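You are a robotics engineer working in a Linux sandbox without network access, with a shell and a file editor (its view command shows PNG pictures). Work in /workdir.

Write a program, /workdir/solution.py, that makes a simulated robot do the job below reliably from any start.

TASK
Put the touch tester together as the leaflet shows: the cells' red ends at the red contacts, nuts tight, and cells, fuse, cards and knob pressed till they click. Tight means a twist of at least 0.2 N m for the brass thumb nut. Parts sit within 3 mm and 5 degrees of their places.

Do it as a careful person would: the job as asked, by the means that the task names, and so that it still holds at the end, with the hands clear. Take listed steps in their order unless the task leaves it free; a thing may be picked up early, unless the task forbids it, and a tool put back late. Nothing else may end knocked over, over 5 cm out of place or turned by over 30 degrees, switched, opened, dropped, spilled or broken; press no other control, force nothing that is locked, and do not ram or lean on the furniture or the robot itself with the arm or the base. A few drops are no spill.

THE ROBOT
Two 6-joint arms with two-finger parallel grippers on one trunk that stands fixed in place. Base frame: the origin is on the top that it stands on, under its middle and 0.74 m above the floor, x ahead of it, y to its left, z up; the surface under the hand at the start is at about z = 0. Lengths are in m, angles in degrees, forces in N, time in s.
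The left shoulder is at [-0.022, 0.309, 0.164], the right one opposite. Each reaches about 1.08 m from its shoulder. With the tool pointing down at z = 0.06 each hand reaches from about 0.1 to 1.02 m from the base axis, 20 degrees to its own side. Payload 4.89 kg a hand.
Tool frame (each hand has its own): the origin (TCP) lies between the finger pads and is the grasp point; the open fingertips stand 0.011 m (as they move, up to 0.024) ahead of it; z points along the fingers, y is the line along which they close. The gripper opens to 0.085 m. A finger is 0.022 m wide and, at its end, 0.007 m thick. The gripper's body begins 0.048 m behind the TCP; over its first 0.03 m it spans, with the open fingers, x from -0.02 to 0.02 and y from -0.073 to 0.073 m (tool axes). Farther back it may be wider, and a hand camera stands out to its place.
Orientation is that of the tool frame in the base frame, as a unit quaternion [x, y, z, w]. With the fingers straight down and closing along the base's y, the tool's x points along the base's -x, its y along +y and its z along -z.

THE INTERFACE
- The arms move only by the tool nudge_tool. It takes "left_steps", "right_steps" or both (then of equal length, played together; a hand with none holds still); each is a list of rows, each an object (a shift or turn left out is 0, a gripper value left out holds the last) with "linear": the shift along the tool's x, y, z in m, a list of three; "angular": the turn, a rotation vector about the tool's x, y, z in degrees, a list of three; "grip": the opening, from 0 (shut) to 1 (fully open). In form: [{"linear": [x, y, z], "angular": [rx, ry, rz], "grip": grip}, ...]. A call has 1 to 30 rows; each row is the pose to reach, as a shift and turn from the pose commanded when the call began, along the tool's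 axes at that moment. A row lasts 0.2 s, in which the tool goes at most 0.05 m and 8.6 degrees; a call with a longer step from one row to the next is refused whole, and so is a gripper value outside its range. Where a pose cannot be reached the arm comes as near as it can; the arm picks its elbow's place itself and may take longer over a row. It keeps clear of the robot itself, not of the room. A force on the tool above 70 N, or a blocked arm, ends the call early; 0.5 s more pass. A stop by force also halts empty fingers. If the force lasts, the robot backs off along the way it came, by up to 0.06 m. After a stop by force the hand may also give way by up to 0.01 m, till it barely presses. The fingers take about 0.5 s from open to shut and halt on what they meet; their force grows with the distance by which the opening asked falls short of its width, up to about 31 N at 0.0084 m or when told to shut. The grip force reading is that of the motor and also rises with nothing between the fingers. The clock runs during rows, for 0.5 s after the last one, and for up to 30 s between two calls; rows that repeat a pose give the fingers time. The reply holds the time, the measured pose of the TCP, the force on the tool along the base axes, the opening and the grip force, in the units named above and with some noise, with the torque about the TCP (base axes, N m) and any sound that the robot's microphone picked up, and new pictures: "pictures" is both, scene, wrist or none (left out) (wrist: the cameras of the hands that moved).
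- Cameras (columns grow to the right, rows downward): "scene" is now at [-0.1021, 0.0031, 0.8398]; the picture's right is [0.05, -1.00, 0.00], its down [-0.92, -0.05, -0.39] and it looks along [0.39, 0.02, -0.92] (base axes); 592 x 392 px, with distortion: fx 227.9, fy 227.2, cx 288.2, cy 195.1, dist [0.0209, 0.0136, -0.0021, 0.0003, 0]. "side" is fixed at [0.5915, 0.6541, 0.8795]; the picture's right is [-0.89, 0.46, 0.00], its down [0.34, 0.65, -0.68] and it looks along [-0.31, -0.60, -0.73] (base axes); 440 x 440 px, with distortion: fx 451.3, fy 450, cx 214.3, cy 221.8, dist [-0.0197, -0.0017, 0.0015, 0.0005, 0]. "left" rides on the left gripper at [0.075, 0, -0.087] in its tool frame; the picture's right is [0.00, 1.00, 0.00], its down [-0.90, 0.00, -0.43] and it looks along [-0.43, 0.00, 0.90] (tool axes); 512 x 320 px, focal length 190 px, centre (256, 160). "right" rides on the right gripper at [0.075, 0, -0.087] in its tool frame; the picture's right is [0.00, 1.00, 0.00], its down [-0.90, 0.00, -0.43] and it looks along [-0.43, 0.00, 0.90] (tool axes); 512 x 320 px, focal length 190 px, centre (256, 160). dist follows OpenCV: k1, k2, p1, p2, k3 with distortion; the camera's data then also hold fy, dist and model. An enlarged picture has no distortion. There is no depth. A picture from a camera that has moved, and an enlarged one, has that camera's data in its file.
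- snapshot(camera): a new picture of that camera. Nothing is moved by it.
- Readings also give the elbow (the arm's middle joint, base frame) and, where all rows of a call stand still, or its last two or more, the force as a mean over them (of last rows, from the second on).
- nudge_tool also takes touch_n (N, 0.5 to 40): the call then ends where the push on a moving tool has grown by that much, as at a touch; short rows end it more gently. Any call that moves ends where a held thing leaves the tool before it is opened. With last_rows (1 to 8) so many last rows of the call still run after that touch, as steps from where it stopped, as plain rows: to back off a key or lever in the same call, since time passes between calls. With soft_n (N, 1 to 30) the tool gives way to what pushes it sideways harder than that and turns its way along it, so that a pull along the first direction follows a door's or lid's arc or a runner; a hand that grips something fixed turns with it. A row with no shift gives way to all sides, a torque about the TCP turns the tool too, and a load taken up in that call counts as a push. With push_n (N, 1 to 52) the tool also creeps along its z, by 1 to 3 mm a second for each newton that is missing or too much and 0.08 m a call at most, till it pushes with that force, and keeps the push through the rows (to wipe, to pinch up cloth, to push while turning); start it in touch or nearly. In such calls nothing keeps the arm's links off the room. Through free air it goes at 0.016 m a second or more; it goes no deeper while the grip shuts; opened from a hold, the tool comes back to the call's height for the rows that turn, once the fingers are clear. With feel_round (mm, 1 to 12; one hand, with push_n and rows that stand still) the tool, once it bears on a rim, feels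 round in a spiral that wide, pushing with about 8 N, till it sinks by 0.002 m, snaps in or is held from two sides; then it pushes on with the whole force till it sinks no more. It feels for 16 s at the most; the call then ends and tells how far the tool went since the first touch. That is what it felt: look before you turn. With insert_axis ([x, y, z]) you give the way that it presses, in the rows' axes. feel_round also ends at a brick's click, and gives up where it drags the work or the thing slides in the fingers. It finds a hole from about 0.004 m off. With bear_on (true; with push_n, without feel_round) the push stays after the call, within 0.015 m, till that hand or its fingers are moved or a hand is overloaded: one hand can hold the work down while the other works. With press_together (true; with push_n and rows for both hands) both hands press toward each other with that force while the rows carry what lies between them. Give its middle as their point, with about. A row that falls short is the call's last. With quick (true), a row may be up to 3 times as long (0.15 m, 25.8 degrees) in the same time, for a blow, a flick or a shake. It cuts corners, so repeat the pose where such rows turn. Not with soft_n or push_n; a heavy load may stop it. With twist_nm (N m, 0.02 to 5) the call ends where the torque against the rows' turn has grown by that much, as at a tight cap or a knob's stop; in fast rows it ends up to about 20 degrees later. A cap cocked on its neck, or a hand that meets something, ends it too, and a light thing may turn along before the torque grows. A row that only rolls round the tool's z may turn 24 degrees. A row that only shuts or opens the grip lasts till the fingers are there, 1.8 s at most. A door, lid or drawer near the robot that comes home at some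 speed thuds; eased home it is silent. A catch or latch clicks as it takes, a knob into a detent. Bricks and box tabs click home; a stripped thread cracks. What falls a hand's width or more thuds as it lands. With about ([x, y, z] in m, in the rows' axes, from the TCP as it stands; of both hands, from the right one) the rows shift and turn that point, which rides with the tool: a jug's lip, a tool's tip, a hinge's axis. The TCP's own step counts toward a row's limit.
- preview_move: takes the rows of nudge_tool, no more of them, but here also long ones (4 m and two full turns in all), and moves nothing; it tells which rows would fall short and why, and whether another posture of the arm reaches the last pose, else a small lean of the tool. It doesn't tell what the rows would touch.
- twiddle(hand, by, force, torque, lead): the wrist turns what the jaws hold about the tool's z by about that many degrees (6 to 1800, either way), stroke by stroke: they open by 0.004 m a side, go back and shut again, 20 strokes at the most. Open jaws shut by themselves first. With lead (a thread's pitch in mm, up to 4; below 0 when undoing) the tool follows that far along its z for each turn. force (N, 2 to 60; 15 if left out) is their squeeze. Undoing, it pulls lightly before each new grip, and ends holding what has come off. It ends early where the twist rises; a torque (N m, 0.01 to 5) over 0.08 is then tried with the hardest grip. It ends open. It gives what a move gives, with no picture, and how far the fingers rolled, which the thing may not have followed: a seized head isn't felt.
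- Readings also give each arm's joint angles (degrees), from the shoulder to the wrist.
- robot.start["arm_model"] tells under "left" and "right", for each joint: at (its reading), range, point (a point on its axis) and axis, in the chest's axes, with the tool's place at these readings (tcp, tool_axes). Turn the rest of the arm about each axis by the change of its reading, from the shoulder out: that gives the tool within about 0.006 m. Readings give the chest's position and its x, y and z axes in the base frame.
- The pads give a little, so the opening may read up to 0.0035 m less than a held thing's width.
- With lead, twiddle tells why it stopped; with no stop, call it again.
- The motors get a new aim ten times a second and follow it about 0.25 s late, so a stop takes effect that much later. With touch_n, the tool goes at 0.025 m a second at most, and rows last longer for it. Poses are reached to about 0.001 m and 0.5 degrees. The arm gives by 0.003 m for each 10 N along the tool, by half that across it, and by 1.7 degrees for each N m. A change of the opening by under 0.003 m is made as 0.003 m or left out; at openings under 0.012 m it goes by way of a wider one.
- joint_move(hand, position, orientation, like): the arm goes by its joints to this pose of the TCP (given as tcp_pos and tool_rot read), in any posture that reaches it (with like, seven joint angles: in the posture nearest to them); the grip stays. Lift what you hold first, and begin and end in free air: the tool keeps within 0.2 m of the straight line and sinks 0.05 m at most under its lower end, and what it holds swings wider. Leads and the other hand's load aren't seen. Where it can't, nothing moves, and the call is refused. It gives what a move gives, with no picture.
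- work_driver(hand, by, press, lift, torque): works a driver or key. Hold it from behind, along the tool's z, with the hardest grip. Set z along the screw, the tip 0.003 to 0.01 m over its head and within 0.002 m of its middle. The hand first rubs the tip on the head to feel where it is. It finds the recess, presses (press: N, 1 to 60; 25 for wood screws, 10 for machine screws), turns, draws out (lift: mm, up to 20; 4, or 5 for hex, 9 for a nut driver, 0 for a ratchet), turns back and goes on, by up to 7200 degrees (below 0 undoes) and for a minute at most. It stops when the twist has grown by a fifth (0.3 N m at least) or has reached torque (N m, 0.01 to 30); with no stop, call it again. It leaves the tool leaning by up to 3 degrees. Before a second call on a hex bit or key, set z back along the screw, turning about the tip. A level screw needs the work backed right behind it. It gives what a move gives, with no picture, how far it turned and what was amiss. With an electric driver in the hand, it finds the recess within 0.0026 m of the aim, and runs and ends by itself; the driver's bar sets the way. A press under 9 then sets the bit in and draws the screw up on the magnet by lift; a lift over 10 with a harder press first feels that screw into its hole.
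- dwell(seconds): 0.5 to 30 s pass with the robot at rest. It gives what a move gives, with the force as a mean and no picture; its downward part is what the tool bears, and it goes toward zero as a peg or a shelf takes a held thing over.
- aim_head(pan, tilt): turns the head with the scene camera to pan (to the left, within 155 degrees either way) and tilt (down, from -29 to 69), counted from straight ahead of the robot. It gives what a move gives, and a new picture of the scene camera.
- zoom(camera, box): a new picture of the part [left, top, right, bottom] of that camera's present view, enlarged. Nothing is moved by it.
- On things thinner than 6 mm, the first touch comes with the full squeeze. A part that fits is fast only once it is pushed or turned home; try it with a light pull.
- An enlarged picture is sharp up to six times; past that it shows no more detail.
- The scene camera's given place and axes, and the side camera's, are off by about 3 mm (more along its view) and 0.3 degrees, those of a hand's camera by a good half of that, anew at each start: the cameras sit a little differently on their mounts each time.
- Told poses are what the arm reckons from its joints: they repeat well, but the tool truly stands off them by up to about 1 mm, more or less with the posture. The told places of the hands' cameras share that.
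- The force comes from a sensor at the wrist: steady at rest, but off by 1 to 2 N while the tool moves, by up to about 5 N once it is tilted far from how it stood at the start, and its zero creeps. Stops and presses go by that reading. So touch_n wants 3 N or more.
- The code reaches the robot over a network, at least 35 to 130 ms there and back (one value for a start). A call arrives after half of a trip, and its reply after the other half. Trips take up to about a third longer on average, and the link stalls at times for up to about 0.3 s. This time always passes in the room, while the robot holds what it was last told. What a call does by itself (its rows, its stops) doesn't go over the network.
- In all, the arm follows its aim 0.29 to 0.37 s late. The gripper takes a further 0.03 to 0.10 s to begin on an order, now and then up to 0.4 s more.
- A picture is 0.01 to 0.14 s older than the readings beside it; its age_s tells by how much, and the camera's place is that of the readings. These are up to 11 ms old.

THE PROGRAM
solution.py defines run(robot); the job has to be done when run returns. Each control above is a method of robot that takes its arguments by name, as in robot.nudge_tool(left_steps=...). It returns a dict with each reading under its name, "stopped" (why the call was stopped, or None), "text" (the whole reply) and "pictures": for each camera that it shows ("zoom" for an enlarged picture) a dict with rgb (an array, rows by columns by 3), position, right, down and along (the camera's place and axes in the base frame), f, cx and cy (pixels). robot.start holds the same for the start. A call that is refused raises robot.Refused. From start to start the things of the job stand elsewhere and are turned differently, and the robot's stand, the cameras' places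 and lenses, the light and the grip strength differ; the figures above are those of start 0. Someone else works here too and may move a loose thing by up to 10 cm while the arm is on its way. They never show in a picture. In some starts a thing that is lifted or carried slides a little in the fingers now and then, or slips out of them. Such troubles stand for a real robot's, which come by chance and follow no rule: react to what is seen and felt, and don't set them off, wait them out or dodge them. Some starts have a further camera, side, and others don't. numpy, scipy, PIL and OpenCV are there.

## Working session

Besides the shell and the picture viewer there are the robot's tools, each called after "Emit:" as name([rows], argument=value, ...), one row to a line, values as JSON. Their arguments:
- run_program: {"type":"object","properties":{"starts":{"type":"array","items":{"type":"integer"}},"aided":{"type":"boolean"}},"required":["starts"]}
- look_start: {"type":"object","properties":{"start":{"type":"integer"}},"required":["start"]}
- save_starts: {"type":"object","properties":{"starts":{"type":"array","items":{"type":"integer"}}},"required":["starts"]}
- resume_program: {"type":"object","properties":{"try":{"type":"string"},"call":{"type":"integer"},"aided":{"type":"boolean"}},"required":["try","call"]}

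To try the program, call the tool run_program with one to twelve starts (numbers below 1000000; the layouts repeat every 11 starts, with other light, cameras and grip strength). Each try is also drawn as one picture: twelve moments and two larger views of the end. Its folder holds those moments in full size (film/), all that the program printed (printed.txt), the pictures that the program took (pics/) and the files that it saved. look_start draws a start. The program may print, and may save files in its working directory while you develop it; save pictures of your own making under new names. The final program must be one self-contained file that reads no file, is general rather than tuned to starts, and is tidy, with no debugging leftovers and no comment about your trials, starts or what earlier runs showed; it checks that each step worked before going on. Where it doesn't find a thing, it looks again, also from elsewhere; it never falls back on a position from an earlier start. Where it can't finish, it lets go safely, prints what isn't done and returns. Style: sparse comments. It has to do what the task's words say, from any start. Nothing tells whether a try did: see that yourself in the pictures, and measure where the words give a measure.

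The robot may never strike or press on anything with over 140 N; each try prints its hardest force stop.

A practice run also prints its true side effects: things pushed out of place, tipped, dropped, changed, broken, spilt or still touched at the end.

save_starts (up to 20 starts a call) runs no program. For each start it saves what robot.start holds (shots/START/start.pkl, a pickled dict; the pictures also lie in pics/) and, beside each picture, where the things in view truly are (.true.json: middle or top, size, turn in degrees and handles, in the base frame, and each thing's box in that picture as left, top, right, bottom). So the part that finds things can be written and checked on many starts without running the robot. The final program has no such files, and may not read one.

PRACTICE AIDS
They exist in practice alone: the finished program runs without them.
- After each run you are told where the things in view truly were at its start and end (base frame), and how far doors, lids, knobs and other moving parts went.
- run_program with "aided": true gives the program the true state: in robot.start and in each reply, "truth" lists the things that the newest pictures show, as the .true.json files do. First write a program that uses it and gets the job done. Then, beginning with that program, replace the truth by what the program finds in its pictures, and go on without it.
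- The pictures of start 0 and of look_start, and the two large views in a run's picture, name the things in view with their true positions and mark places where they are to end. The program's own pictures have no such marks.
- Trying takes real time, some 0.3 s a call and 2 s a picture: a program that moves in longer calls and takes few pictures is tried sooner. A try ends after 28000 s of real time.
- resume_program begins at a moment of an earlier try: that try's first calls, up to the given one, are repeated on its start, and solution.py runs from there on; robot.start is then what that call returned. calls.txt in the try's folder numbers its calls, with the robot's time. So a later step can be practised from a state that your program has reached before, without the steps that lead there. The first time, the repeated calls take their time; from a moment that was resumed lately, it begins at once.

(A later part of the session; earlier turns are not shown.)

```bash
cd /workdir && cat src/f_plan.py src/e_job.py
```

```text
# ---------------------------------------------------------------- grips and seats

RISE = 0.05
STAGING = 45
TILTS = (0, 10, -10, 20, -20, 30, -30, 38, -38, 45, 52, 60)
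PAD = np.array([p for p in grid([0, *np.arange(-11, 11.1, 0.5)], [0], np.arange(0, -37.5, -0.5))
                if math.hypot(max(abs(p[0]) - 6.5, 0), max(p[2] + 4.5, 0)) < 4.6])


class Grip:
    """The tool's pose in a part's frame. The pads close along `closing` round `centre`, reach `depth` past it
    along `inward`, and are tilted about the closing line; a positive tilt has the camera on the upper side.
    `give` is how much narrower the part may become by turning between them."""

    def __init__(self, closing, inward, centre, depth, width, cost, tilt, give=0.0):
        level = frame(inward, np.cross(closing, inward))
        pad = PAD @ rot(EY * tilt).T
        pad[:, 2] += depth - pad[:, 2].max()
        section = pad[np.abs(pad[:, 2]) < 0.6, 0]
        pad[:, 0] -= (section.min() + section.max()) / 2
        R = level @ rot(EY * tilt)
        self.T = at(*(centre + level @ pad[0] - R[:, 2] * tip(width)), R)
        self.centre, self.width, self.cost = centre * MM, width, cost + max(0.1 * tilt, -0.4 * tilt)
        self.least = max(0.4 * (width - give), width - give - 4)

    def holds(self, arm):
        return self.least < arm.width < self.width + 2


def grips(*specs, tilts=TILTS):
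    return [Grip(closing * k, inward, np.array(centre, float), depth, width, cost, tilt)
            for closing, inwards, centre, depth, width, cost in specs
            for inward in inwards for k in (1, -1) for tilt in tilts]


def makeshifts(thing):
    """Grips from above, all round a thing as it lies, that will do for taking it elsewhere."""
    shape, R = thing.kind.shape, thing.T[:3, :3]
    ends = shape.points[shape.ends.T] - shape.middle
    points = np.linspace(*ends, 16).reshape(-1, 3) @ R.T / MM
    frames = [rot(EZ * (heading(R[:, np.argmin(np.abs(R[2]))]) + yaw)) for yaw in np.arange(0, 180, 7.5)]
    for offset in (0, 4, -4, 8, -8, 14, -14, 22, -22):
        slices = [p[np.abs(p[:, 0] - offset) < 9] for p in points @ frames]
        widths = np.array([np.ptp(p[:, 1]) if len(p) and p[:, 0].min() < offset < p[:, 0].max() else 99 for p in slices])
        gives = widths - np.min([np.roll(widths, k) for k in range(-6, 7)], axis=0)
        for axes, p, width, give in zip(R.T @ frames, slices, widths, gives):
            if width < 78:
                sides = np.array([p[np.abs(p[:, 1] - y) < 0.7].mean(0) for y in (p[:, 1].min(), p[:, 1].max())])
                centre = shape.middle / MM + axes @ (offset, sides[:, 1].mean(), sides[:, 2].min())
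                depth = np.clip(sides[:, 2].min() - points[:, 2].min() - 0.3, 0.7, 3)
                for k, tilt in itertools.product((1, -1), (0, 20, -20, 38)):
                    yield Grip(k * axes[:, 1], -axes[:, 2], centre, depth, width, 20 + abs(offset) + 3 * give, tilt, give)


class Fitting:
    """How a kind of part is held and put in; lengths are given in millimetres.

    turns: leave it as it is. lying: how it is laid down. giving, taking: grips for passing it from hand to hand.
    hover, entry, inside: heights above its seat at which it is clear of the tester, meets its mouth, and is surely in.
    asides: shifts of the hand that show the seat. top: where it is pressed. push: the force that leads it in."""

    def __init__(self, grips, turns, lying, hover, entry, inside, top=None, giving=(), taking=(),
                 asides=((-30, 32), (-30, -32)), push=10.0):
        self.grips, self.turns, self.lying, self.giving, self.taking = grips, turns, lying, giving, taking
        self.hover, self.entry, self.inside, self.top = hover * MM, entry * MM, inside * MM, top and top * MM
        self.asides, self.push = asides, push


FITTINGS = {
    "board": Fitting(grips((EY, [-EZ], (6, 0, 8), 4.5, 38.1, 0), (EY, [-EZ], (-22, 0, 8), 4.5, 38.1, 25),
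                           (EX, [-EZ], (6, 0, 8), 3.5, 9.1, 15)),
                     turns(EZ, [0]), at(), 52, 7, 3.5, asides=((0, 25), (0, -25))),
    "cell": Fitting(grips((EY, [-EZ], (0, 0, 0), 6, 18, 0), (EY, [-EZ], (0, 0, 0), 3.5, 18, 10),
                          (EY, [-EZ], (16, 0, 0), 5, 18, 20), (EY, [-EZ], (-16, 0, 0), 5, 18, 20),
                          (EY, [-EZ], (25, 0, 0), 4, 18, 35), (EY, [-EZ], (-25, 0, 0), 4, 18, 35),
                          (EY, [-EZ], (0, 0, 0), 1.8, 18, 45), (EX, [-EZ], (0, 0, 0), 5, 65, 30)),
                    turns(EX, range(0, 360, 15)), at(z=9), 55, 15, 7.5, top=9),
    "fuse": Fitting(grips((EY, [EX, -EX], (0, 0, 13.7), 2, 19, 0), (EY, [-EZ, EZ], (0, 0, 13.7), 4, 19, 0),
                          (EX, [-EZ, EZ], (0, 0, 13.7), 2, 4.6, 0), (EX, [EY, -EY], (0, 0, 14.5), 3, 4.6, 5),
                          (EZ, [EX, -EX], (0, 0, 9.9), 2.2, 19.85, 15)),
                    turns(EZ, (0, 180)), at(z=2.3, R=SIDEWAYS), 57, 8, 7, top=19.85, push=14,
                    giving=grips((EY, [EX, -EX], (0, 0, 2), 2.1, 19, 0), tilts=[0])
                    + grips((EY, [EZ], (0, 0, 10), 3, 19, 0), (EY, [EZ], (0, 0, 2), 2.2, 15, 20)),
                    taking=grips((EX, [-EZ], (0, 0, 17), 2.6, 4.6, 0), tilts=[0])),
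    "cover": Fitting(grips((EY, [-EZ], (0, -30, 22.5), 17, 11.6, 0), (EX, [-EZ], (0, -30, 18), 12.5, 64, 40)),
                     turns(EZ, [0]), at(), 34, 16, 9, asides=((0, 100), (0, -100), (-110, 0))),
    "nut": Fitting(grips((EY, [-EZ], (0, 0, 9.5), 5.5, 25.4, 0)), turns(EZ, range(0, 360, 15)), at(), 30, 12.5, 8.5,
                   giving=grips((EY, [EZ], (0, 0, 7.5), 2.5, 25.4, 0))
                   + grips((EY, [EX], (0, 0, -2), 4, 25.4, 0), tilts=[0]),
                   taking=grips((EX, [-EZ], (0, 0, 10.5), 3, 25.4, 0), tilts=[0])),
    "card": Fitting(grips((EX, [-EZ], (0, 0, 34), 6, 8.1, 0), (EX, [EY, -EY, EZ], (0, 0, 35), 4, 8.1, 20),
                          (EY, [-EZ, EZ], (0, 0, 34), 6, 30, 20), (EY, [EX, -EX], (0, 0, 34), 3, 30, 20)),
                    turns(EZ, (0, 180)), at(z=4.05, R=SIDEWAYS), 55, 19, 9, top=42, push=14,
                    giving=grips((EY, [EX, -EX], (0, 0, 22), 3, 30, 0), (EY, [EX, -EX], (0, 0, 10), 3, 30, 10), tilts=[0]),
                    taking=grips((EX, [-EZ], (0, 0, 38), 3, 8.1, 0), tilts=[0])),
    "knob": Fitting(grips((EY, [-EZ], (0, 0, 9), 5, 21.7, 0)), turns(EZ, range(0, 360, 20)), at(), 35, 11, 9, top=16, push=14,
                    giving=grips((EY, [EZ], (0, 0, 4), 2.7, 21.7, 0))
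                    + grips((EY, [EX], (0, 0, -4.5), 4, 21.7, 0), tilts=[0]),
                    taking=grips((EX, [-EZ], (0, 0, 12), 3, 21.7, 0), tilts=[0]))}


def fitting(thing):
    return FITTINGS[thing.kind.name.split()[-1]]


def pad_points(width):
    """Points on the fingers' ends, in the tool frame."""
    rim = [(x, 0) for x in (0, 3.3, 6.5)] + [(8.2, 0.35), (9.7, 1.3), (10.65, 2.8)] + [(11, z) for z in range(5, 36, 5)]
    points = [(x, y, z) for x, z in rim for y in (0, 3.3, 6.6)]
    points += [(x, y, z) for x in (0, 3.5, 7) for y, z in ((11.55, 6.4), (13.55, 11.4), (13.55, 18), (13.55, 25))]
    points = np.array(points) * (1, 1, -1) + (0, width / 2, tip(width))
    return np.vstack([points * (i, j, 1) for i in (-1, 1) for j in (-1, 1)]) * MM


class Reach:
    """A way down to a part's pose with a grip: how awkward it is, the tool's pose there, and the opening."""

    def __init__(self, cost, T, opening, part):
        self.cost, self.T, self.opening, self.part = cost, T, opening, part


def covered(points, T, opening):
    """The share of some points that lie in the way of the fingers."""
    x, y, z = (apply(inv(T), points) / MM).T
    return np.mean((np.abs(x) < 11.5) & (np.abs(np.abs(y) - opening / 2 - 6.5) < 7.5) & (z < tip(opening) + 0.5))


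def lean(T):
    return np.degrees(np.arccos(np.clip(-T[..., 2, 2], -1, 1)))


def reach(arm, thing, grip, places, rise, aboard=False):
    """The best way in which an arm can hold a thing by a grip at one of some poses, and go `rise` straight up."""
    places = np.array(places)
    tools = places @ grip.T
    columns = np.repeat(tools[:, None], 5, axis=1)
    columns[:, :, 2, 3] += (0, 0.005, 0.012, 0.025, rise)
    joints = arm.chain.solve(columns).reshape(-1, 5, 6)
    spare = np.minimum(joints - LOWEST, HIGHEST - joints).min((1, 2))
    costs = lean(tools) * (1 if aboard else 0.4) + 60 * np.abs(tools[:, 2, 1]) + 0.03 * np.abs(joints[:, 0, 5])
    costs += 1.2 * np.maximum(0, 10 - spare) + 80 * max(0.0, math.dist(tools[0, :2, 3], arm.chain.base[:2]) - 0.62)
    good = (spare > 2) & (lean(tools) < 66) & (np.abs(tools[:, 2, 1]) < 0.55)
    best = None
    for k, play in itertools.product(np.argsort(np.where(good, costs, 1e9))[:good.sum()], (7, 4, 2.5)):
        cost, opening = costs[k] + 3 * (7 - play), min(grip.width + 2 * play, 85)
        if best and cost > best.cost - 1:
            continue
        pads = np.vstack([apply(T, pad_points(opening)) for T in columns[k, :3]] + [apply(tools[k], pad_points(grip.width))])
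        if pads[:, 2].min() < -0.5 * MM or (own := arm.own_gaps(joints[k], opening, None, arm.other.at_home).min()) < 0:
            continue
        links = arm.room_gaps(joints[k], opening, skip=(thing, Room.RESTS), pads=False).min()
        tight = min(arm.room.distance(pads + EZ * 2 * MM, (thing, Room.RESTS, Room.TABLE)).min(), links - 1 * MM)
        if tight > 0.7 * MM and Thing(thing.kind, places[k]).distance(pads[:len(pads) // 4]).min() > 0.5 * MM:
            sunk = 0.0 if aboard else max(0.0, -arm.room.from_rests(pads).min())
            cost += 12 * np.maximum(0, 1 - np.array([tight / 0.004, own / 0.015, links / 0.012])).sum()
            cost += 20 * (sunk > 0) + 6 * sunk / MM + sum(200 * covered(bump, tools[k], opening) for bump in thing.bumps)
            if not best or cost < best.cost:
                best = Reach(cost, tools[k], opening, places[k])
    return best


class Plan:
    """One arm takes a thing and puts it at its seat, lays it down elsewhere, or passes it on at `meeting`."""

    def __init__(self, arm, grip, take, put=None, staging=False, meeting=None, cost=0.0):
        self.arm, self.grip, self.take, self.put, self.staging, self.meeting = arm, grip, take, put, staging, meeting
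        self.cost = cost + grip.cost + take.cost + (put.cost if put else 0)


class Planner:
    """Ways to get a thing to a seat; `tried` counts the vain tries by arm and by arm and grip."""

    def __init__(self, arms, thing, seat, tried):
        self.arms, self.room, self.thing, self.how = arms, arms[0].room, thing, fitting(thing)
        self.seat, self.tried, self.puts = seat, tried, {}

    def put(self, arm, grip):
        if (arm, grip) not in self.puts:
            places = shifted(self.seat, EZ * self.how.inside / 2) @ self.how.turns
            places = places[lean(places @ grip.T) < 32]
            self.puts[arm, grip] = len(places) and reach(arm, self.thing, grip, places, self.how.hover, True)
        return self.puts[arm, grip]

    def take(self, arm, grip, T, turned=True):
        way = reach(arm, self.thing, grip, T @ self.how.turns if turned else [T], RISE)
        if way and T is self.thing.T:
            way.cost += 12 * self.tried[arm, grip] + 20 * self.tried[arm]
        return way

    def direct(self, T):
        plans = []
        for grip, arm in itertools.product(sorted(self.how.grips, key=lambda g: g.cost), self.arms):
            if grip.cost + lean(self.seat @ self.how.turns @ grip.T).min() < min([p.cost for p in plans], default=1e9) + 5:
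                take = self.put(arm, grip) and self.take(arm, grip, T)
                if take:
                    plans.append(Plan(arm, grip, take, self.put(arm, grip)))
        return plans

    def passed(self, T):
        plans = []
        for arm, grip in itertools.product(self.arms, self.how.giving):
            take = self.take(arm, grip, T)
            for second in self.how.taking if take else ():
                put = self.put(arm.other, second)
                if put and apart(grip, second):
                    plans.append(Plan(arm, grip, take, put, meeting=second, cost=20))
        return plans

    def spots(self, lying):
        """Poses in which the thing could lie clear of everything, the handiest first."""
        thing = self.thing
        lying = shifted(lying, -apply(lying, thing.kind.shape.middle) * (1, 1, 0))
        corners = apply(lying, thing.kind.shape.points)
        footprint = grid(*[np.linspace(corners[:, k].min(), corners[:, k].max(), 7) for k in (0, 1)], [0.01])
        poses = np.array([flat(p, yaw) for p in grid(np.arange(0.03, 0.43, 0.03), np.arange(-0.45, 0.5, 0.03), [0])
                          for yaw in range(0, 360, 30)])
        clear = self.room.read(self.room.vacant(thing), placed(poses, footprint)).min(1)
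        radii = np.array([np.linalg.norm((poses[:, :3, 3] - arm.chain.base)[:, :2], axis=1) for arm in self.arms])
        costs = np.maximum(0, 0.33 - radii.min(0)) + np.maximum(0, poses[:, 0, 3] - 0.35) - np.minimum(clear, 0.06)
        costs += 0.05 * np.linalg.norm(poses[:, :3, 3] - thing.middle, axis=1) + 0.02 * np.random.default_rng(0).random(len(costs))
        return poses[np.argsort(np.where(clear > 0.008, costs, 9))[:min(40, np.sum(clear > 0.008))]] @ lying

    def takes(self, T):
        """Ways to take the thing up, whatever is to follow."""
        plans = [Plan(arm, grip, take, staging=True) for arm in self.arms for grip in self.how.grips
                 if (take := self.take(arm, grip, T))]
        chance = np.random.default_rng(self.tried.total())
        for grip in sorted(makeshifts(self.thing), key=lambda g: g.cost + 3 * self.tried.total() * chance.random()):
            if sum(plan.cost < grip.cost + 25 for plan in plans) > 7:
                break
            pads = apply(T @ grip.T, pad_points(grip.width + 5)) + EZ * 2 * MM
            if self.room.distance(pads, (self.thing, Room.RESTS, Room.TABLE)).min() > 0:
                plans += [Plan(arm, grip, take, staging=True) for arm in self.arms if (take := self.take(arm, grip, T, False))]
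        return sorted(plans, key=lambda p: p.cost)

    def staged(self, takes, limit):
        plans = []
        for spot in self.spots(self.how.lying) if takes else ():
            for first in takes[:12]:
                put = first.cost + STAGING < limit and self.take(first.arm, first.grip, shifted(spot, EZ * 0.3 * MM))
                onward = put and min(self.direct(spot) + self.passed(spot), key=lambda p: p.cost, default=None)
                if onward:
                    plans.append(Plan(first.arm, first.grip, first.take, put, staging=True, cost=STAGING + onward.cost))
                if put:
                    break
            if len(plans) > 3:
                break
        return plans

    def berths(self, arm, grip):
        """Ways to lay down a thing that is held by a grip; at worst it topples into some rest by itself."""
        kind = self.thing.kind
        for R in [T[:3, :3] for T in (self.how.lying, *kind.rests)] + [DOWN @ grip.T[:3, :3].T]:
            yield from filter(None, (self.take(arm, grip, spot) for spot in self.spots(kind.grounded(R))))

    def plans(self):
        T = self.thing.T
        plans = self.direct(T)
        if min([p.cost for p in plans], default=1e9) > STAGING:
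            plans += self.passed(T)
        limit = min([p.cost for p in plans], default=1e9)
        if limit > STAGING + 30:
            takes = self.takes(T)
            plans = plans + self.staged(takes, limit - 15) or takes
        return sorted(plans, key=lambda p: p.cost)


def apart(first, second):
    """Whether two hands can hold a thing at once."""
    between_tools = inv(first.T) @ second.T
    (a, ra), (b, rb) = gripper_balls(first.width + 8), gripper_balls(second.width + 8)
    gaps = np.linalg.norm(a[:, None] - apply(between_tools, b), axis=-1) - ra[:, None] - rb
    pads = finger_shape(first.width).distance(apply(between_tools, pad_points(second.width)))
    return pads.min() > 1.2 * MM and min(gaps[14:].min(), gaps[:, 14:].min()) > 3 * MM


def meetings(giver, held, grip):
    """Tool poses of both hands at which the giver's load can be taken over with a grip, the best first."""
    taker = giver.other
    toward = heading(giver.chain.base - taker.chain.base)
    axes = [frame(rot(EZ * (toward + swing)) @ rot(EY * -tilt) @ -EZ, EX) @ rot(EZ * roll)
            for tilt in (20, 45, 70, 95) for swing in (-30, 0, 30) for roll in range(0, 360, 30)]
    spots = grid((0.22, 0.29, 0.36), np.arange(-0.2, 0.21, 0.1), (0.14, 0.2, 0.27))
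    takers = np.array([pose(p, R) for p in spots for R in axes])
    givers = takers @ inv(grip.T) @ inv(held)
    paths = [np.stack([T, T @ at(z=-55)], 1) for T in (givers, takers)]
    joints = [arm.chain.solve(path).reshape(-1, 2, 6) for arm, path in zip((giver, taker), paths)]
    spare = np.min([np.minimum(q - LOWEST, HIGHEST - q).min((1, 2)) for q in joints], axis=0)
    costs = np.maximum(lean(givers), lean(takers)) + 2 * np.maximum(0, 20 - spare) + 200 * takers[:, 2, 3]
    costs += 20 * (giver.room.read(giver.room.bare, takers[:, :3, 3]) < 0.03)
    for k in np.argsort(np.where(spare > 4, costs, 1e9))[:min(300, np.sum(spare > 4))]:
        hands = list(zip((giver, taker), (q[k] for q in joints), (giver.width + 8, grip.width + 8)))
        bodies = [arm.body(q[:1], width) for arm, q, width in hands]
        if all(arm.own_gaps(q, width, None, body, True).min() > 0.004 and arm.room_gaps(q, width).min() > 0.02
               for (arm, q, width), body in zip(hands, bodies[::-1])):
            yield givers[k], takers[k]


# ---------------------------------------------------------------- keeping track of the parts

NUMBERS = {"cell": 2, "nut": 2}
SURVEY = ((65, 0.37), (28, 0.37), (-12, 0.35), (-52, 0.32))
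SEARCH = ((92, 0.33), (72, 0.45), (46, 0.33), (8, 0.3), (-32, 0.3), (-75, 0.28))


class Bench:
    """Both arms and what they have seen."""

    def __init__(self, robot):
        self.room = Room()
        self.arms = [Arm(robot, name, self.room) for name in ("left", "right")]
        self.arms[0].other, self.arms[1].other = self.arms[::-1]
        self.refuted, self.last_seen, self.tried = [], {}, collections.Counter()

    def park(self, arm):
        return gap(arm.aim, arm.home)[0] < 0.01 or arm.go(arm.home)

    def use(self, arm):
        """Gets the other arm out of the way."""
        self.park(arm.other)
        return arm

    def prepare(self):
        for arm in self.arms:
            arm.line(shifted(arm.aim, EZ * max(0.01, 0.36 - arm.aim[2, 3])), 0.04)
        for arm in sorted(self.arms, key=lambda a: abs(a.T[1, 3])):
            self.park(arm)
        for arm in self.arms:
            arm.calibrate()
            arm.fingers(85)

    def sweep(self, arm, stops, height=0.33):
        """Overviews from stops (bearing, radius) round the arm's foot."""
        views = []
        for bearing, radius in stops:
            out, side = (rot(EZ * (bearing + a)) @ EX * arm.chain.flip for a in (0, 90 if bearing < 0 else -90))
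            spot = pose(arm.chain.base * (1, 1, 0) + out * radius + EZ * height, frame(-EZ, side))
            if self.use(arm).free(spot[None], 0.02)[0] and arm.go(spot):
                views.append(arm.overview())
        if arm.mat is None and views:
            arm.mat = mat_colour(views)
            for view in views:
                paint(view, arm.mat)
        return views

    def survey(self):
        left, right = self.arms
        views = self.sweep(left, SURVEY[::-1]) + self.sweep(right, SURVEY[:3])
        self.room.chart(views)
        self.room.outline()
        views += self.sweep(right, SURVEY[3:])
        self.room.chart(views[-1:])
        for view in views:
            view.screens += self.room.backdrop()
            blank(view)
        for kind in KINDS.values():
            for _, T in self.room.credible(locate(views, kind, self.room.things, self.room.open, 5))[:NUMBERS.get(kind.name, 1)]:
                self.room.add(Thing(kind, at_rest(kind, T)))

    def behold(self, arm, points, *subjects):
        """A picture of some points, with all but its subjects that may hide them as screens."""
        view = arm.look(points, 1.1)
        view.screens += [(t.kind.shape, t.T) for t in self.room.things
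                         if t not in subjects and math.dist(t.middle, points.mean(0)) < t.kind.reach + 0.15]
        if arm.load:
            view.screens.append((arm.load[0].kind.shape, view.tool @ arm.load[1]))
        return view

    def study(self, arm, thing, bounds):
        view = self.behold(arm, bounds, thing)
        expect(view, self.others(thing))
        return view

    def close_views(self, arm, point, distance, shoot):
        """Two pictures of a place from different sides, as far as the arm gets there."""
        views = []
        self.use(arm)
        for _ in range(2):
            if any(arm.go(spot) for spot in itertools.islice(arm.viewpoints(point, distance, [v.eye for v in views]), 5)):
                views.append(shoot())
        return views

    def inspect(self, thing, arm):
        """Finds a thing's pose from close by; False if it is not seen where it was."""
        kind, others, bounds = thing.kind, self.others(thing), thing.bounds(0.026 if thing.doubts < 0 else 0.014)
        views = self.close_views(arm, thing.middle, 0.15 + 0.8 * kind.reach, lambda: self.study(arm, thing, bounds))
        if not views:
            return False

        def near(point):
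            return math.dist(point[:2], thing.middle[:2]) < kind.reach + 0.025

        floor = max(0.0, apply(thing.T, kind.hull)[:, 2].min() - 0.007)
        found = [sighting(views, kind, thing.T), *locate(views, kind, others, near, 2, floor)]
        if thing.doubts or max(mark for mark, _ in found) < 0.3:
            found += locate(views, kind, others, near, 2, floor, tumbled=True)
        mark, T = max(found, key=lambda s: s[0])
        if mark < 0.22 or not shows(views, kind, T):
            return False
        thing.T = at_rest(kind, T)
        self.room.add(thing, views)
        return True

    def others(self, thing):
        return [t for t in self.room.things if t is not thing]

    def nearer(self, point):
        """The arms with empty hands, the one nearer to a point first."""
        return sorted((arm for arm in self.arms if not arm.load), key=lambda arm: math.dist(arm.chain.base, point))

    def searches(self, near):
        """Sets of pictures that look ever farther for a thing last seen near a point."""
        for arm in self.nearer(near)[:1] if near is not None else ():
            yield self.close_views(arm, near * (1, 1, 0), 0.28, arm.overview)
        for stops, height in ((SURVEY, 0.33), (SEARCH, 0.27)):
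            yield [view for arm in self.arms if not arm.load for view in self.sweep(arm, stops, height)]

    def search(self, kind, near, known, hunches=()):
        """Looks for a thing that is missing, also at the poses `hunches`, and returns its rough pose."""
        def letdowns(point):
            return sum(name == kind.name and math.dist(p[:2], point[:2]) < 0.015 for name, p in self.refuted)

        def possible(point):
            return self.room.open(point) and letdowns(point) < 3

        best, found = 0.07, None
        for views in self.searches(near):
            self.room.chart(views)
            for view in views:
                view.screens += [(t.kind.shape, t.T) for t in known]
            sightings = [sight for floor, tumbled in ((0, False), (0.025, False), (0.012, True))
                         for sight in locate(views, kind, known, possible, 4, floor, tumbled)]
            for mark, T in self.room.credible(sightings + [sighting(views, kind, T) for T in hunches if views]):
                mark *= 0.55 ** letdowns(apply(T, kind.shape.middle))
                if mark > best:
                    best, found = mark, T
            if best > 0.3:
                break
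        if found is None:
            raise Impasse(f"the {kind.name} cannot be found")
        return at_rest(kind, found)

    def lose(self, thing):
        self.room.remove(thing)
        self.last_seen[thing.kind.name] = thing.middle

    def find(self, name, hunches=()):
        """A loose thing of a kind with its exact pose; one that has gone astray comes first."""
        kind = KINDS[name]
        for _ in range(5):
            loose = [t for t in self.room.things if t.kind is kind and t.seat is None]
            if name in self.last_seen or not loose:
                thing = Thing(kind, self.search(kind, self.last_seen.pop(name, None), self.room.things, hunches))
                thing.doubts = -2
                self.room.add(thing)
            else:
                thing = min(loose, key=lambda t: t.doubts)
            if thing.misses < 2 and any(self.inspect(thing, arm) for arm in self.nearer(thing.middle)):
                return thing
            self.refuted.append((name, thing.middle))
            self.lose(thing)
        raise Setback(f"the {name} cannot be made out")
```

```bash
cd /workdir && cat src/c_arms.py
```

```text
# ---------------------------------------------------------------- kinematics and clearance

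UPPER, FORE, WRIST, TOOL, OFFSET = 0.425, 0.392, 0.1, 0.242, 0.134
LOWEST = np.array([-165, -90, 12, -60, 22, -168])
HIGHEST = np.array([165, 105, 157.5, 265, 158, 168])
CAMERA = at(75, 0, -87.8, np.array([[0, -0.9027, -0.4303], [1, 0, 0], [0, -0.4303, 0.9027]]))
COLLAR = 0.1
STAND = np.array([[0, 0, 0, 0, 0, 0.06, 0.048], [0.035, 0, 0.095, -0.08, 0, 0.095, 0.028],
                  [0, 0, 0.1, -0.15, 0, 0.8, 0.022]])


def ball_gaps(centres, radii, capsules):
    """Least gap between spheres (n, k, 3) and capsules (n or 1, m, 7), for each n."""
    a, run = capsules[:, None, :, :3], capsules[:, None, :, 3:6] - capsules[:, None, :, :3]
    to = centres[:, :, None] - a
    t = np.clip((to * run).sum(-1) / np.maximum((run * run).sum(-1), 1e-9), 0, 1)
    return (np.linalg.norm(to - t[..., None] * run, axis=-1) - radii[:, None] - capsules[:, None, :, 6]).min((1, 2))


class Chain:
    """One arm with its elbow up; the left one is the mirror image of the right."""

    def __init__(self, base):
        self.flip = np.array([1.0, -np.sign(base[1]), 1.0])
        self.base = np.asarray(base, float)

    def links(self, q):
        """Capsules (n, 8, 7) from the foot to the flange, and tool poses (n, 4, 4)."""
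        pan, lift, elbow, wrist, bend, roll = np.radians(np.atleast_2d(q)).T[:, :, None]
        out = np.cos(pan) * EX + np.sin(pan) * EY
        side = np.cos(pan) * EY - np.sin(pan) * EX

        def along(a):
            return np.cos(a) * EZ + np.sin(a) * out

        hub = self.base * self.flip + 0 * out
        shoulder = hub + 0.138 * side
        joint = shoulder + UPPER * along(lift)
        first = joint - 0.131 * side + FORE * along(lift + elbow)
        second = first + 0.127 * side
        reach = along(lift + elbow - wrist + np.pi / 2)
        third = second + WRIST * reach
        z = np.cos(bend) * side + np.sin(bend) * along(lift + elbow - wrist + np.pi)
        x = -np.cos(roll) * reach - np.sin(roll) * np.cross(z, reach)
        T = np.tile(np.eye(4), (len(z), 1, 1))
        T[:, :3, :3] = np.stack([x, np.cross(z, x), z], -1) * self.flip[:, None] * self.flip
        T[:, :3, 3] = (third + TOOL * z) * self.flip
        bones = [(hub - 0.164 * EZ, hub - 0.13 * EZ, 0.075), (hub - 0.1 * EZ, hub + 0.02 * EZ, 0.06),
                 (shoulder - 0.1 * side, shoulder + 0.02 * side, 0.06), (shoulder, joint, 0.052),
                 (joint - 0.13 * side, joint + 0.01 * side, 0.057), (joint - 0.131 * side, first, 0.04),
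                 (first - 0.02 * side, second, 0.042), (second - 0.01 * reach, third + 0.01 * reach, 0.042),
                 (third - 0.02 * z, third + 0.09 * z, 0.042)]
        capsules = [np.column_stack([a * self.flip, b * self.flip, np.full(len(z), r)]) for a, b, r in bones]
        return np.stack(capsules, 1), T

    def solve(self, poses):
        """Joint angles (n, 6) for tool poses; NaN where there are none within the limits."""
        poses = np.asarray(poses).reshape(-1, 4, 4)
        x, z = poses[:, :3, 0] * self.flip, poses[:, :3, 2] * self.flip
        centre = (poses[:, :3, 3] - self.base) * self.flip - TOOL * z
        with np.errstate(invalid="ignore", divide="ignore"):
            pan = np.arctan2(centre[:, 1], centre[:, 0]) - np.arcsin(OFFSET / np.hypot(centre[:, 0], centre[:, 1]))
            out = np.cos(pan)[:, None] * EX + np.sin(pan)[:, None] * EY
            bend = np.arccos(np.clip((z * np.cross(EZ, out)).sum(1), -1, 1))
            pitch = np.arctan2((z * out).sum(1), z[:, 2]) - np.pi / 2
            reach = np.cos(pitch)[:, None] * EZ + np.sin(pitch)[:, None] * out
            rest = centre - WRIST * reach
            u, v = (rest * out).sum(1), rest[:, 2]
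            elbow = np.arccos((u * u + v * v - UPPER ** 2 - FORE ** 2) / (2 * UPPER * FORE))
            lift = np.arctan2(u, v) - np.arctan2(FORE * np.sin(elbow), UPPER + FORE * np.cos(elbow))
            roll = np.arctan2((x * np.cross(reach, z)).sum(1), -(x * reach).sum(1))
            q = np.degrees(np.column_stack([pan, lift, elbow, lift + elbow - pitch + np.pi / 2, bend, roll]))
            q[:, 3] = (q[:, 3] + 76) % 360 - 76
        return q


def within_limits(q):
    return np.all((q >= LOWEST) & (q <= HIGHEST), axis=-1)


def arm_balls(capsules):
    """Spheres along the links beyond the shoulder."""
    counts = {3: 5, 4: 3, 5: 7, 6: 3, 7: 3, 8: 3}
    spots = [(k, t) for k, n in counts.items() for t in np.linspace(0, 1, n)]
    index, t = np.array([k for k, _ in spots]), np.array([t for _, t in spots])[None, :, None]
    return capsules[:, index, :3] * (1 - t) + capsules[:, index, 3:6] * t, capsules[0, index, 6]


def between(A, B, count):
    """Poses on the straight way from A to B, both included."""
    t = np.linspace(0, 1, count + 1)[:, None]
    poses = np.tile(np.eye(4), (count + 1, 1, 1))
    poses[:, :3, 3] = A[:3, 3] + (B[:3, 3] - A[:3, 3]) * t
    poses[:, :3, :3] = A[:3, :3] @ Rotation.from_rotvec(rotvec(A[:3, :3].T @ B[:3, :3]) * t, degrees=True).as_matrix()
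    return poses


def straight(A, B, step=0.01, turn=3.0):
    distance, degrees = gap(A, B)
    return between(A, B, max(1, math.ceil(max(distance / step, degrees / turn))))


def paced(poses, step, turn):
    """Thins out a dense path into rows."""
    rows, last = [], poses[0]
    for here, ahead in zip(poses[1:], poses[2:]):
        distance, degrees = gap(last, ahead)
        if distance > step or degrees > turn:
            rows.append(here)
            last = here
    return rows + [poses[-1]]


class Setback(Exception):
    """A move or a look did not work out; the step may be tried again."""


class Impasse(Exception):
    """The job cannot be finished."""


class Arm:
    """One arm with its gripper and camera."""

    def __init__(self, robot, name, room):
        self.robot, self.name, self.room = robot, name, room
        start = robot.start
        self.chain = Chain(np.add(start["arm_model"][name]["point"][0], start["chest position"]))
        room.feet.append(self.chain.base)
        self.other = None
        self.load = self.grasp = None
        self.mat = None
        self.sounds = ""
        self.correction = np.eye(4)
        self.note(start)
        self.aim = self.T.copy()
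        self.home = pose(np.array([0.4, -0.52, 0.35]) * self.chain.flip, DOWN)
        self.at_home = self.body(self.chain.solve(self.home), 85)
        self.mount = inv(self.T) @ View(start["pictures"][name]).told

    def note(self, reply):
        name = self.name
        self.T = pose(reply[name + "_tcp_pos"], Rotation.from_quat(reply[name + "_tool_rot"]).as_matrix())
        self.width = reply[name + "_gripper_width"] / MM
        self.force = np.array(reply.get(name + "_mean force", reply[name + "_ft_force"]))

    def call(self, tool, **arguments):
        reply = getattr(self.robot, tool)(**arguments)
        for arm in (self, self.other):
            arm.note(reply)
        self.sounds += " ".join(line for line in reply["text"].split("\n") if line.startswith("heard"))
        return reply

    def rows(self, poses, width=None):
        grip = {} if width is None else {"grip": float(np.clip(width / 85.0, 0, 1))}
        rows, last = [], np.zeros(3)
        for step in (inv(self.aim) @ T for T in poses):
            turn = rotvec(step[:3, :3])
            last = min(turn, turn - 360 * unit(turn + 1e-12), key=lambda v: np.linalg.norm(v - last))
            rows.append(dict(linear=step[:3, 3].tolist(), angular=last.tolist(), **grip))
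        return rows

    def play(self, poses, width=None, **options):
        """Runs through the poses; returns why it stopped early, if it did."""
        for k in range(0, len(poses), 30):
            part = poses[k:k + 30]
            reply = self.call("nudge_tool", **{self.name + "_steps": self.rows(part, width)}, **options)
            self.aim = part[-1].copy()
            distance, degrees = gap(self.aim, self.T)
            if reply["stopped"] or options.get("push_n") or distance > 0.015 or degrees > 3:
                self.aim = self.T.copy() if degrees > 1.5 else pose(self.T[:3, 3], self.aim[:3, :3])
                return reply["stopped"] or "fell short"
        return None

    def line(self, goal, step=0.02, hold=0, **options):
        return self.play(list(straight(self.aim, goal, step, 6.0)[1:]) + [goal] * hold, **options)

    def fingers(self, width):
        self.play([self.aim] * 4, width)

    def roll_to(self, goal):
        """Moves by the joints to a pose close by that differs mainly by the roll of the wrist."""
        start, end = self.chain.solve([self.aim, goal])
        self.play([*self.chain.links(np.linspace(start, end, 2 + int(abs(end - start)[5] / 7))[1:])[1], goal])

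    def pause(self, seconds=0.5):
        self.call("dwell", seconds=seconds)

    def sink(self, goal, heights):
        """Comes down over a pose in stages and learns how far the arm stands off its aim; returns what to aim at."""
        aim = goal
        for height in heights:
            self.line(shifted(aim, EZ * height), 0.008, hold=1)
            here = shifted(self.T, EZ * (goal[2, 3] - self.T[2, 3]))
            aim = blend([aim] + [goal @ inv(here) @ aim] * 3)
        return aim

    # ---- clearance and routes

    def balls(self, poses, width, load=None):
        centres, radii = gripper_balls(width)
        if load is not None:
            thing, held = load
            centres = np.vstack([centres, apply(held, thing.kind.hull)])
            radii = np.concatenate([radii, np.zeros(len(thing.kind.hull))])
        return placed(poses, centres), radii

    def body(self, q=None, width=None):
        """Capsules that stand for the whole arm."""
        capsules, T = self.chain.links(self.chain.solve(self.T) if q is None else q)
        centres, radii = self.balls(T, width or self.width, self.load)
        return np.vstack([capsules[0], np.column_stack([centres[0], centres[0], radii])])

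    def own_gaps(self, q, width, load=None, partner=None, meeting=False):
        """Gaps to the robot's own body, beyond what its controller insists on."""
        capsules, T = self.chain.links(q)
        hand, limb = self.balls(T, width, load), arm_balls(capsules)
        partner = self.other.body() if partner is None else partner
        return np.min([ball_gaps(*hand, capsules[:, :4]) - 0.016, ball_gaps(*hand, STAND[None]) - 0.004,
                       ball_gaps(*hand, capsules[:, 5:6]) - 0.01,
                       ball_gaps(limb[0][:, -6:], limb[1][-6:], capsules[:, :4]) - 0.02,
                       ball_gaps(*limb, STAND[None]) - 0.012, ball_gaps(*limb, partner[None]) - 0.025,
                       ball_gaps(*limb, partner[None, 2:4]) - 0.034, ball_gaps(*hand, partner[None, 2:4]) - 0.038,
                       ball_gaps(*hand, partner[None, :9]) - 0.025,
                       ball_gaps(*hand, partner[None, 9:]) - (-1.0 if meeting else 0.008)], axis=0)

    def room_gaps(self, q, width, load=None, skip=(), pads=True):
        capsules, T = self.chain.links(q)
        hand, limb = self.balls(T, width, load), arm_balls(capsules)
        first = 0 if pads else 14
        centres = np.concatenate([hand[0][:, first:], limb[0][:, 8:]], axis=1)
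        radii = np.concatenate([hand[1][first:], limb[1][8:] + 0.008])
        return (self.room.distance(centres.reshape(-1, 3), skip).reshape(len(T), -1) - radii).min(1)

    def free(self, poses, margin=0.012, load=None, width=None):
        """Which tool poses can be held with room to spare."""
        q = self.chain.solve(poses)
        good = within_limits(q)
        width = self.width if width is None else width
        if good.any():
            good[good] = (self.own_gaps(q[good], width, load) > 0) & (self.room_gaps(q[good], width, load) > margin)
        return good

    def ways(self, start, goal):
        """Dense joint paths from one pose to another, the plainest first."""
        def by_line(A, B):
            return self.chain.solve(straight(A, B))

        def by_joints(A, B):
            a, b = self.chain.solve([A, B])
            span = np.abs(b - a) / (0.9, 0.9, 0.9, 1.5, 1.5, 2.5)
            return np.linspace(a, b, 2 + int(np.nan_to_num(span).max()))

        def outward(T, z):
            away = unit((T[:3, 3] - self.chain.base) * (1, 1, 0))
            near = max(0.0, 0.3 - (T[:3, 3] - self.chain.base) @ away)
            rise = max(0.0, z - T[2, 3])
            return shifted(T, EZ * rise + away * min(near, rise))

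        for z in (0.0, 0.12, 0.17, 0.24, 0.34):
            A, B = outward(start, z), outward(goal, z)
            for method in (by_line, by_joints):
                yield np.vstack([by_line(start, A), method(A, B), by_line(B, goal)])
        rolls = self.chain.solve([start, goal])[:, 5]
        chance = np.random.default_rng(0)
        for k in range(120):
            A, B = outward(start, chance.uniform(0, 0.3)), outward(goal, chance.uniform(0, 0.3))
            q = np.nan_to_num(self.chain.solve([A, B])).mean(0) + chance.normal(0, (12, 12, 12, 15, 15, 0))
            q[5] = chance.uniform(rolls.min(), rolls.max())
            via = self.chain.links(np.clip(q, LOWEST, HIGHEST))[1][0]
            yield np.vstack([by_line(start, A), by_joints(A, via), by_joints(via, B), by_line(B, goal)])

    def route(self, goal):
        """Clear paths to a pose: first those with ample room, then the widest of the tight ones."""
        tight = []
        for q in self.ways(self.aim, goal):
            beyond = np.maximum(LOWEST - q, q - HIGHEST)
            if not np.all(beyond < np.maximum(beyond[0], 0) + 1.5) or np.abs(np.diff(q, axis=0)).max() > 12:
                continue
            T = self.chain.links(q)[1]
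            from_ends = np.linalg.norm(T[:, :3, 3] - T[[0, -1], None, :3, 3], axis=2)
            abroad = np.linalg.norm(T[:, :2, 3] - T[[0, -1], None, :2, 3], axis=2).min(0) > 0.05
            centres, radii = self.balls(T[abroad], self.width, self.load)
            height = (centres[..., 2] - radii).min(initial=1.0)
            if height < 0.055:
                continue

            def clear(gaps, margin, widening):
                return np.all(gaps >= np.minimum(margin, (gaps[[0, -1], None] - 1.5 * MM + widening * from_ends).min(0)))

            room, own = self.room_gaps(q, self.width, self.load), self.own_gaps(q, self.width, self.load)
            T[0], T[-1] = self.aim, goal
            if height > 0.07 and clear(room, 0.018, 0.1) and clear(own, 0.003, 0.1):
                yield T
            elif clear(room, 0.006, 0) and clear(own, -0.008, 0):
                tight.append((-np.minimum(room, 0.018).mean() - np.minimum(own, 0).min(), T))
        yield from (T for _, T in sorted(tight, key=lambda t: t[0]))

    def allowed(self, path, further=()):
        """Asks the controller whether it can follow a path and then go on through some poses."""
        scale = 1.0
        while len(rows := paced(path, 0.05 * scale, 12 * scale) + list(further)) > 30:
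            scale *= 1.3
        try:
            return "every row is in reach" in self.robot.preview_move(**{self.name + "_steps": self.rows(rows)})["text"]
        except self.robot.Refused:
            return False

    def go(self, goal, further=()):
        """Travels through free air; returns False, without moving, if there is no way."""
        for path in itertools.islice(self.route(goal), 3):
            if self.allowed(path, further):
                rows = paced(path, 0.03 if self.load else 0.045, 8.0)
                stopped = self.play(rows + [goal])
                if stopped:
                    raise Setback(f"the {self.name} arm was stopped on its way: {stopped}")
                self.trim()
                return True
        return False

    def trim(self):
        """Keeps the tracked aim from drifting away from the readings."""
        distance, degrees = gap(self.aim, self.T)
        if distance > 1.5 * MM or degrees > 0.9:
            goal, self.aim = self.aim, self.T.copy()
            self.line(goal, hold=1)

    # ---- camera

    def picture(self, *boxes):
        """An enlarged picture of one part of the camera's view, or of four that make up the whole."""
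        shots = [self.robot.zoom(camera=self.name, box=[float(b) for b in box])["pictures"]["zoom"] for box in boxes]
        tiles = [np.asarray(shot["rgb"]) for shot in shots]
        rgb = np.vstack([np.hstack(tiles[:2]), np.hstack(tiles[2:])]) if len(tiles) == 4 else tiles[0]
        view = View({**shots[0], "rgb": rgb}, self.correction)
        view.tool = view.told @ inv(self.mount)
        view.screens = [(gripper_shape(self.width), view.tool), *self.room.backdrop()]
        view.bars = np.vstack([STAND, self.body()[:7], self.other.body()[:9]])
        if self.mat is not None:
            paint(view, self.mat)
        return view

    def overview(self):
        return self.picture(*[(x, y, x + 256, y + 160) for y in (0, 160) for x in (0, 256)])

    def look(self, points, spare=1.3, most=6.0):
        """An enlarged picture of the part of the view that holds the points."""
        local = apply(inv(self.T @ self.mount @ self.correction), np.atleast_2d(points))
        pixels = np.clip(local[:, :2] / np.maximum(local[:, 2:], 0.01) * 190.4 + (256, 160), 0, (512, 320))
        low, high = pixels.min(0), pixels.max(0)
        share = ((high - low) / (512, 320)).max() * spare
        if share > 0.75:
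            return self.overview()
        half = np.array([256, 160]) * max(share, 1 / most)
        middle = np.clip((low + high) / 2, half, (512, 320) - half)
        return self.picture([*(middle - half), *(middle + half)])

    def viewpoints(self, point, distance, taken):
        """Tool poses with a clear sight of a point, apart from the eyes `taken`; the handiest first."""
        away = heading(point - self.chain.base)
        leans = [(0, 0), (15, 0), (30, 0), (45, 0), (25, 50), (25, -50), (20, 180)]
        poses, costs = [], []
        for (lean, swing), yaw, side in itertools.product(leans, range(0, 360, 30), (-0.3, 0, 0.3)):
            R = frame(rot(EZ * (away + swing)) @ rot(EY * lean) @ -EZ, rot(EZ * yaw) @ EX)
            poses.append(pose(point - R @ (CAMERA[:3, 3] + distance * unit((-0.27, side, 1))), R))
            costs.append(lean + (0 if taken or side else 10))
        poses = np.array(poses)
        eyes = (poses @ CAMERA)[:, :3, 3]
        q = self.chain.solve(poses)
        travel = np.abs(q - self.chain.solve(self.T)) @ (0.3, 0.2, 0.2, 0.2, 0.2, 0.15)
        costs = costs + travel + [2 * max(0.0, angle(eye - point, EZ) - 25) for eye in eyes]
        good = self.free(poses, 0.02) & [all(angle(eye - point, old - point) > 28 for old in taken) for eye in eyes]
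        for k in np.argsort(np.where(good, costs, 1e9))[:good.sum()]:
            bars = np.vstack([STAND, self.chain.links(q[k])[0][0, :6], self.other.body()])
            above = point + np.linspace(0.06, distance, 8)[:, None] * unit(eyes[k] - point)
            if sight_gaps(eyes[k], point[None], bars)[0] > 0.012 and self.room.distance(above).min() > 0.008:
                yield poses[k]

    def calibrate(self):
        """Finds how the camera really sits on its mount, from the look of the fingers."""
        sights = []
        for width in (85, 50, 14):
            self.fingers(width)
            self.pause()
            for side in ((-1, 1) if width > 20 else (0,)):
                spot = np.array([4, side * (self.width / 2 + 3), tip(self.width) - 14]) * MM
                view = self.look(apply(self.T, spot), most=3.6)
                view.screens = []
                sights.append((view, finger_shape(self.width), inv(self.T) @ view.told))
        self.mount = blend([mount for _, _, mount in sights])
        for view, _, _ in sights:
            view.T = self.mount
        shapes = [shape for _, shape, _ in sights]
        views, T, score = [view for view, _, _ in sights], np.eye(4), 0.0
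        for step, width in ((2.2, 12), (0.7, 5)):
            offsets = np.array([p for p in grid(*[(0, -step, step)] * 3) if not (p[0] and p[1])]) * (1, 1, 2) * MM
            fits = [fit(views, shapes, shifted(T, self.mount[:3, :3] @ offset), (4, 4, 4, 0.2, 0.2, 0.2), width)
                    for offset in offsets]
            T, score = max(fits + [(T, score)], key=lambda f: f[1])
        self.correction = inv(self.mount) @ inv(T) @ self.mount
        return score
```

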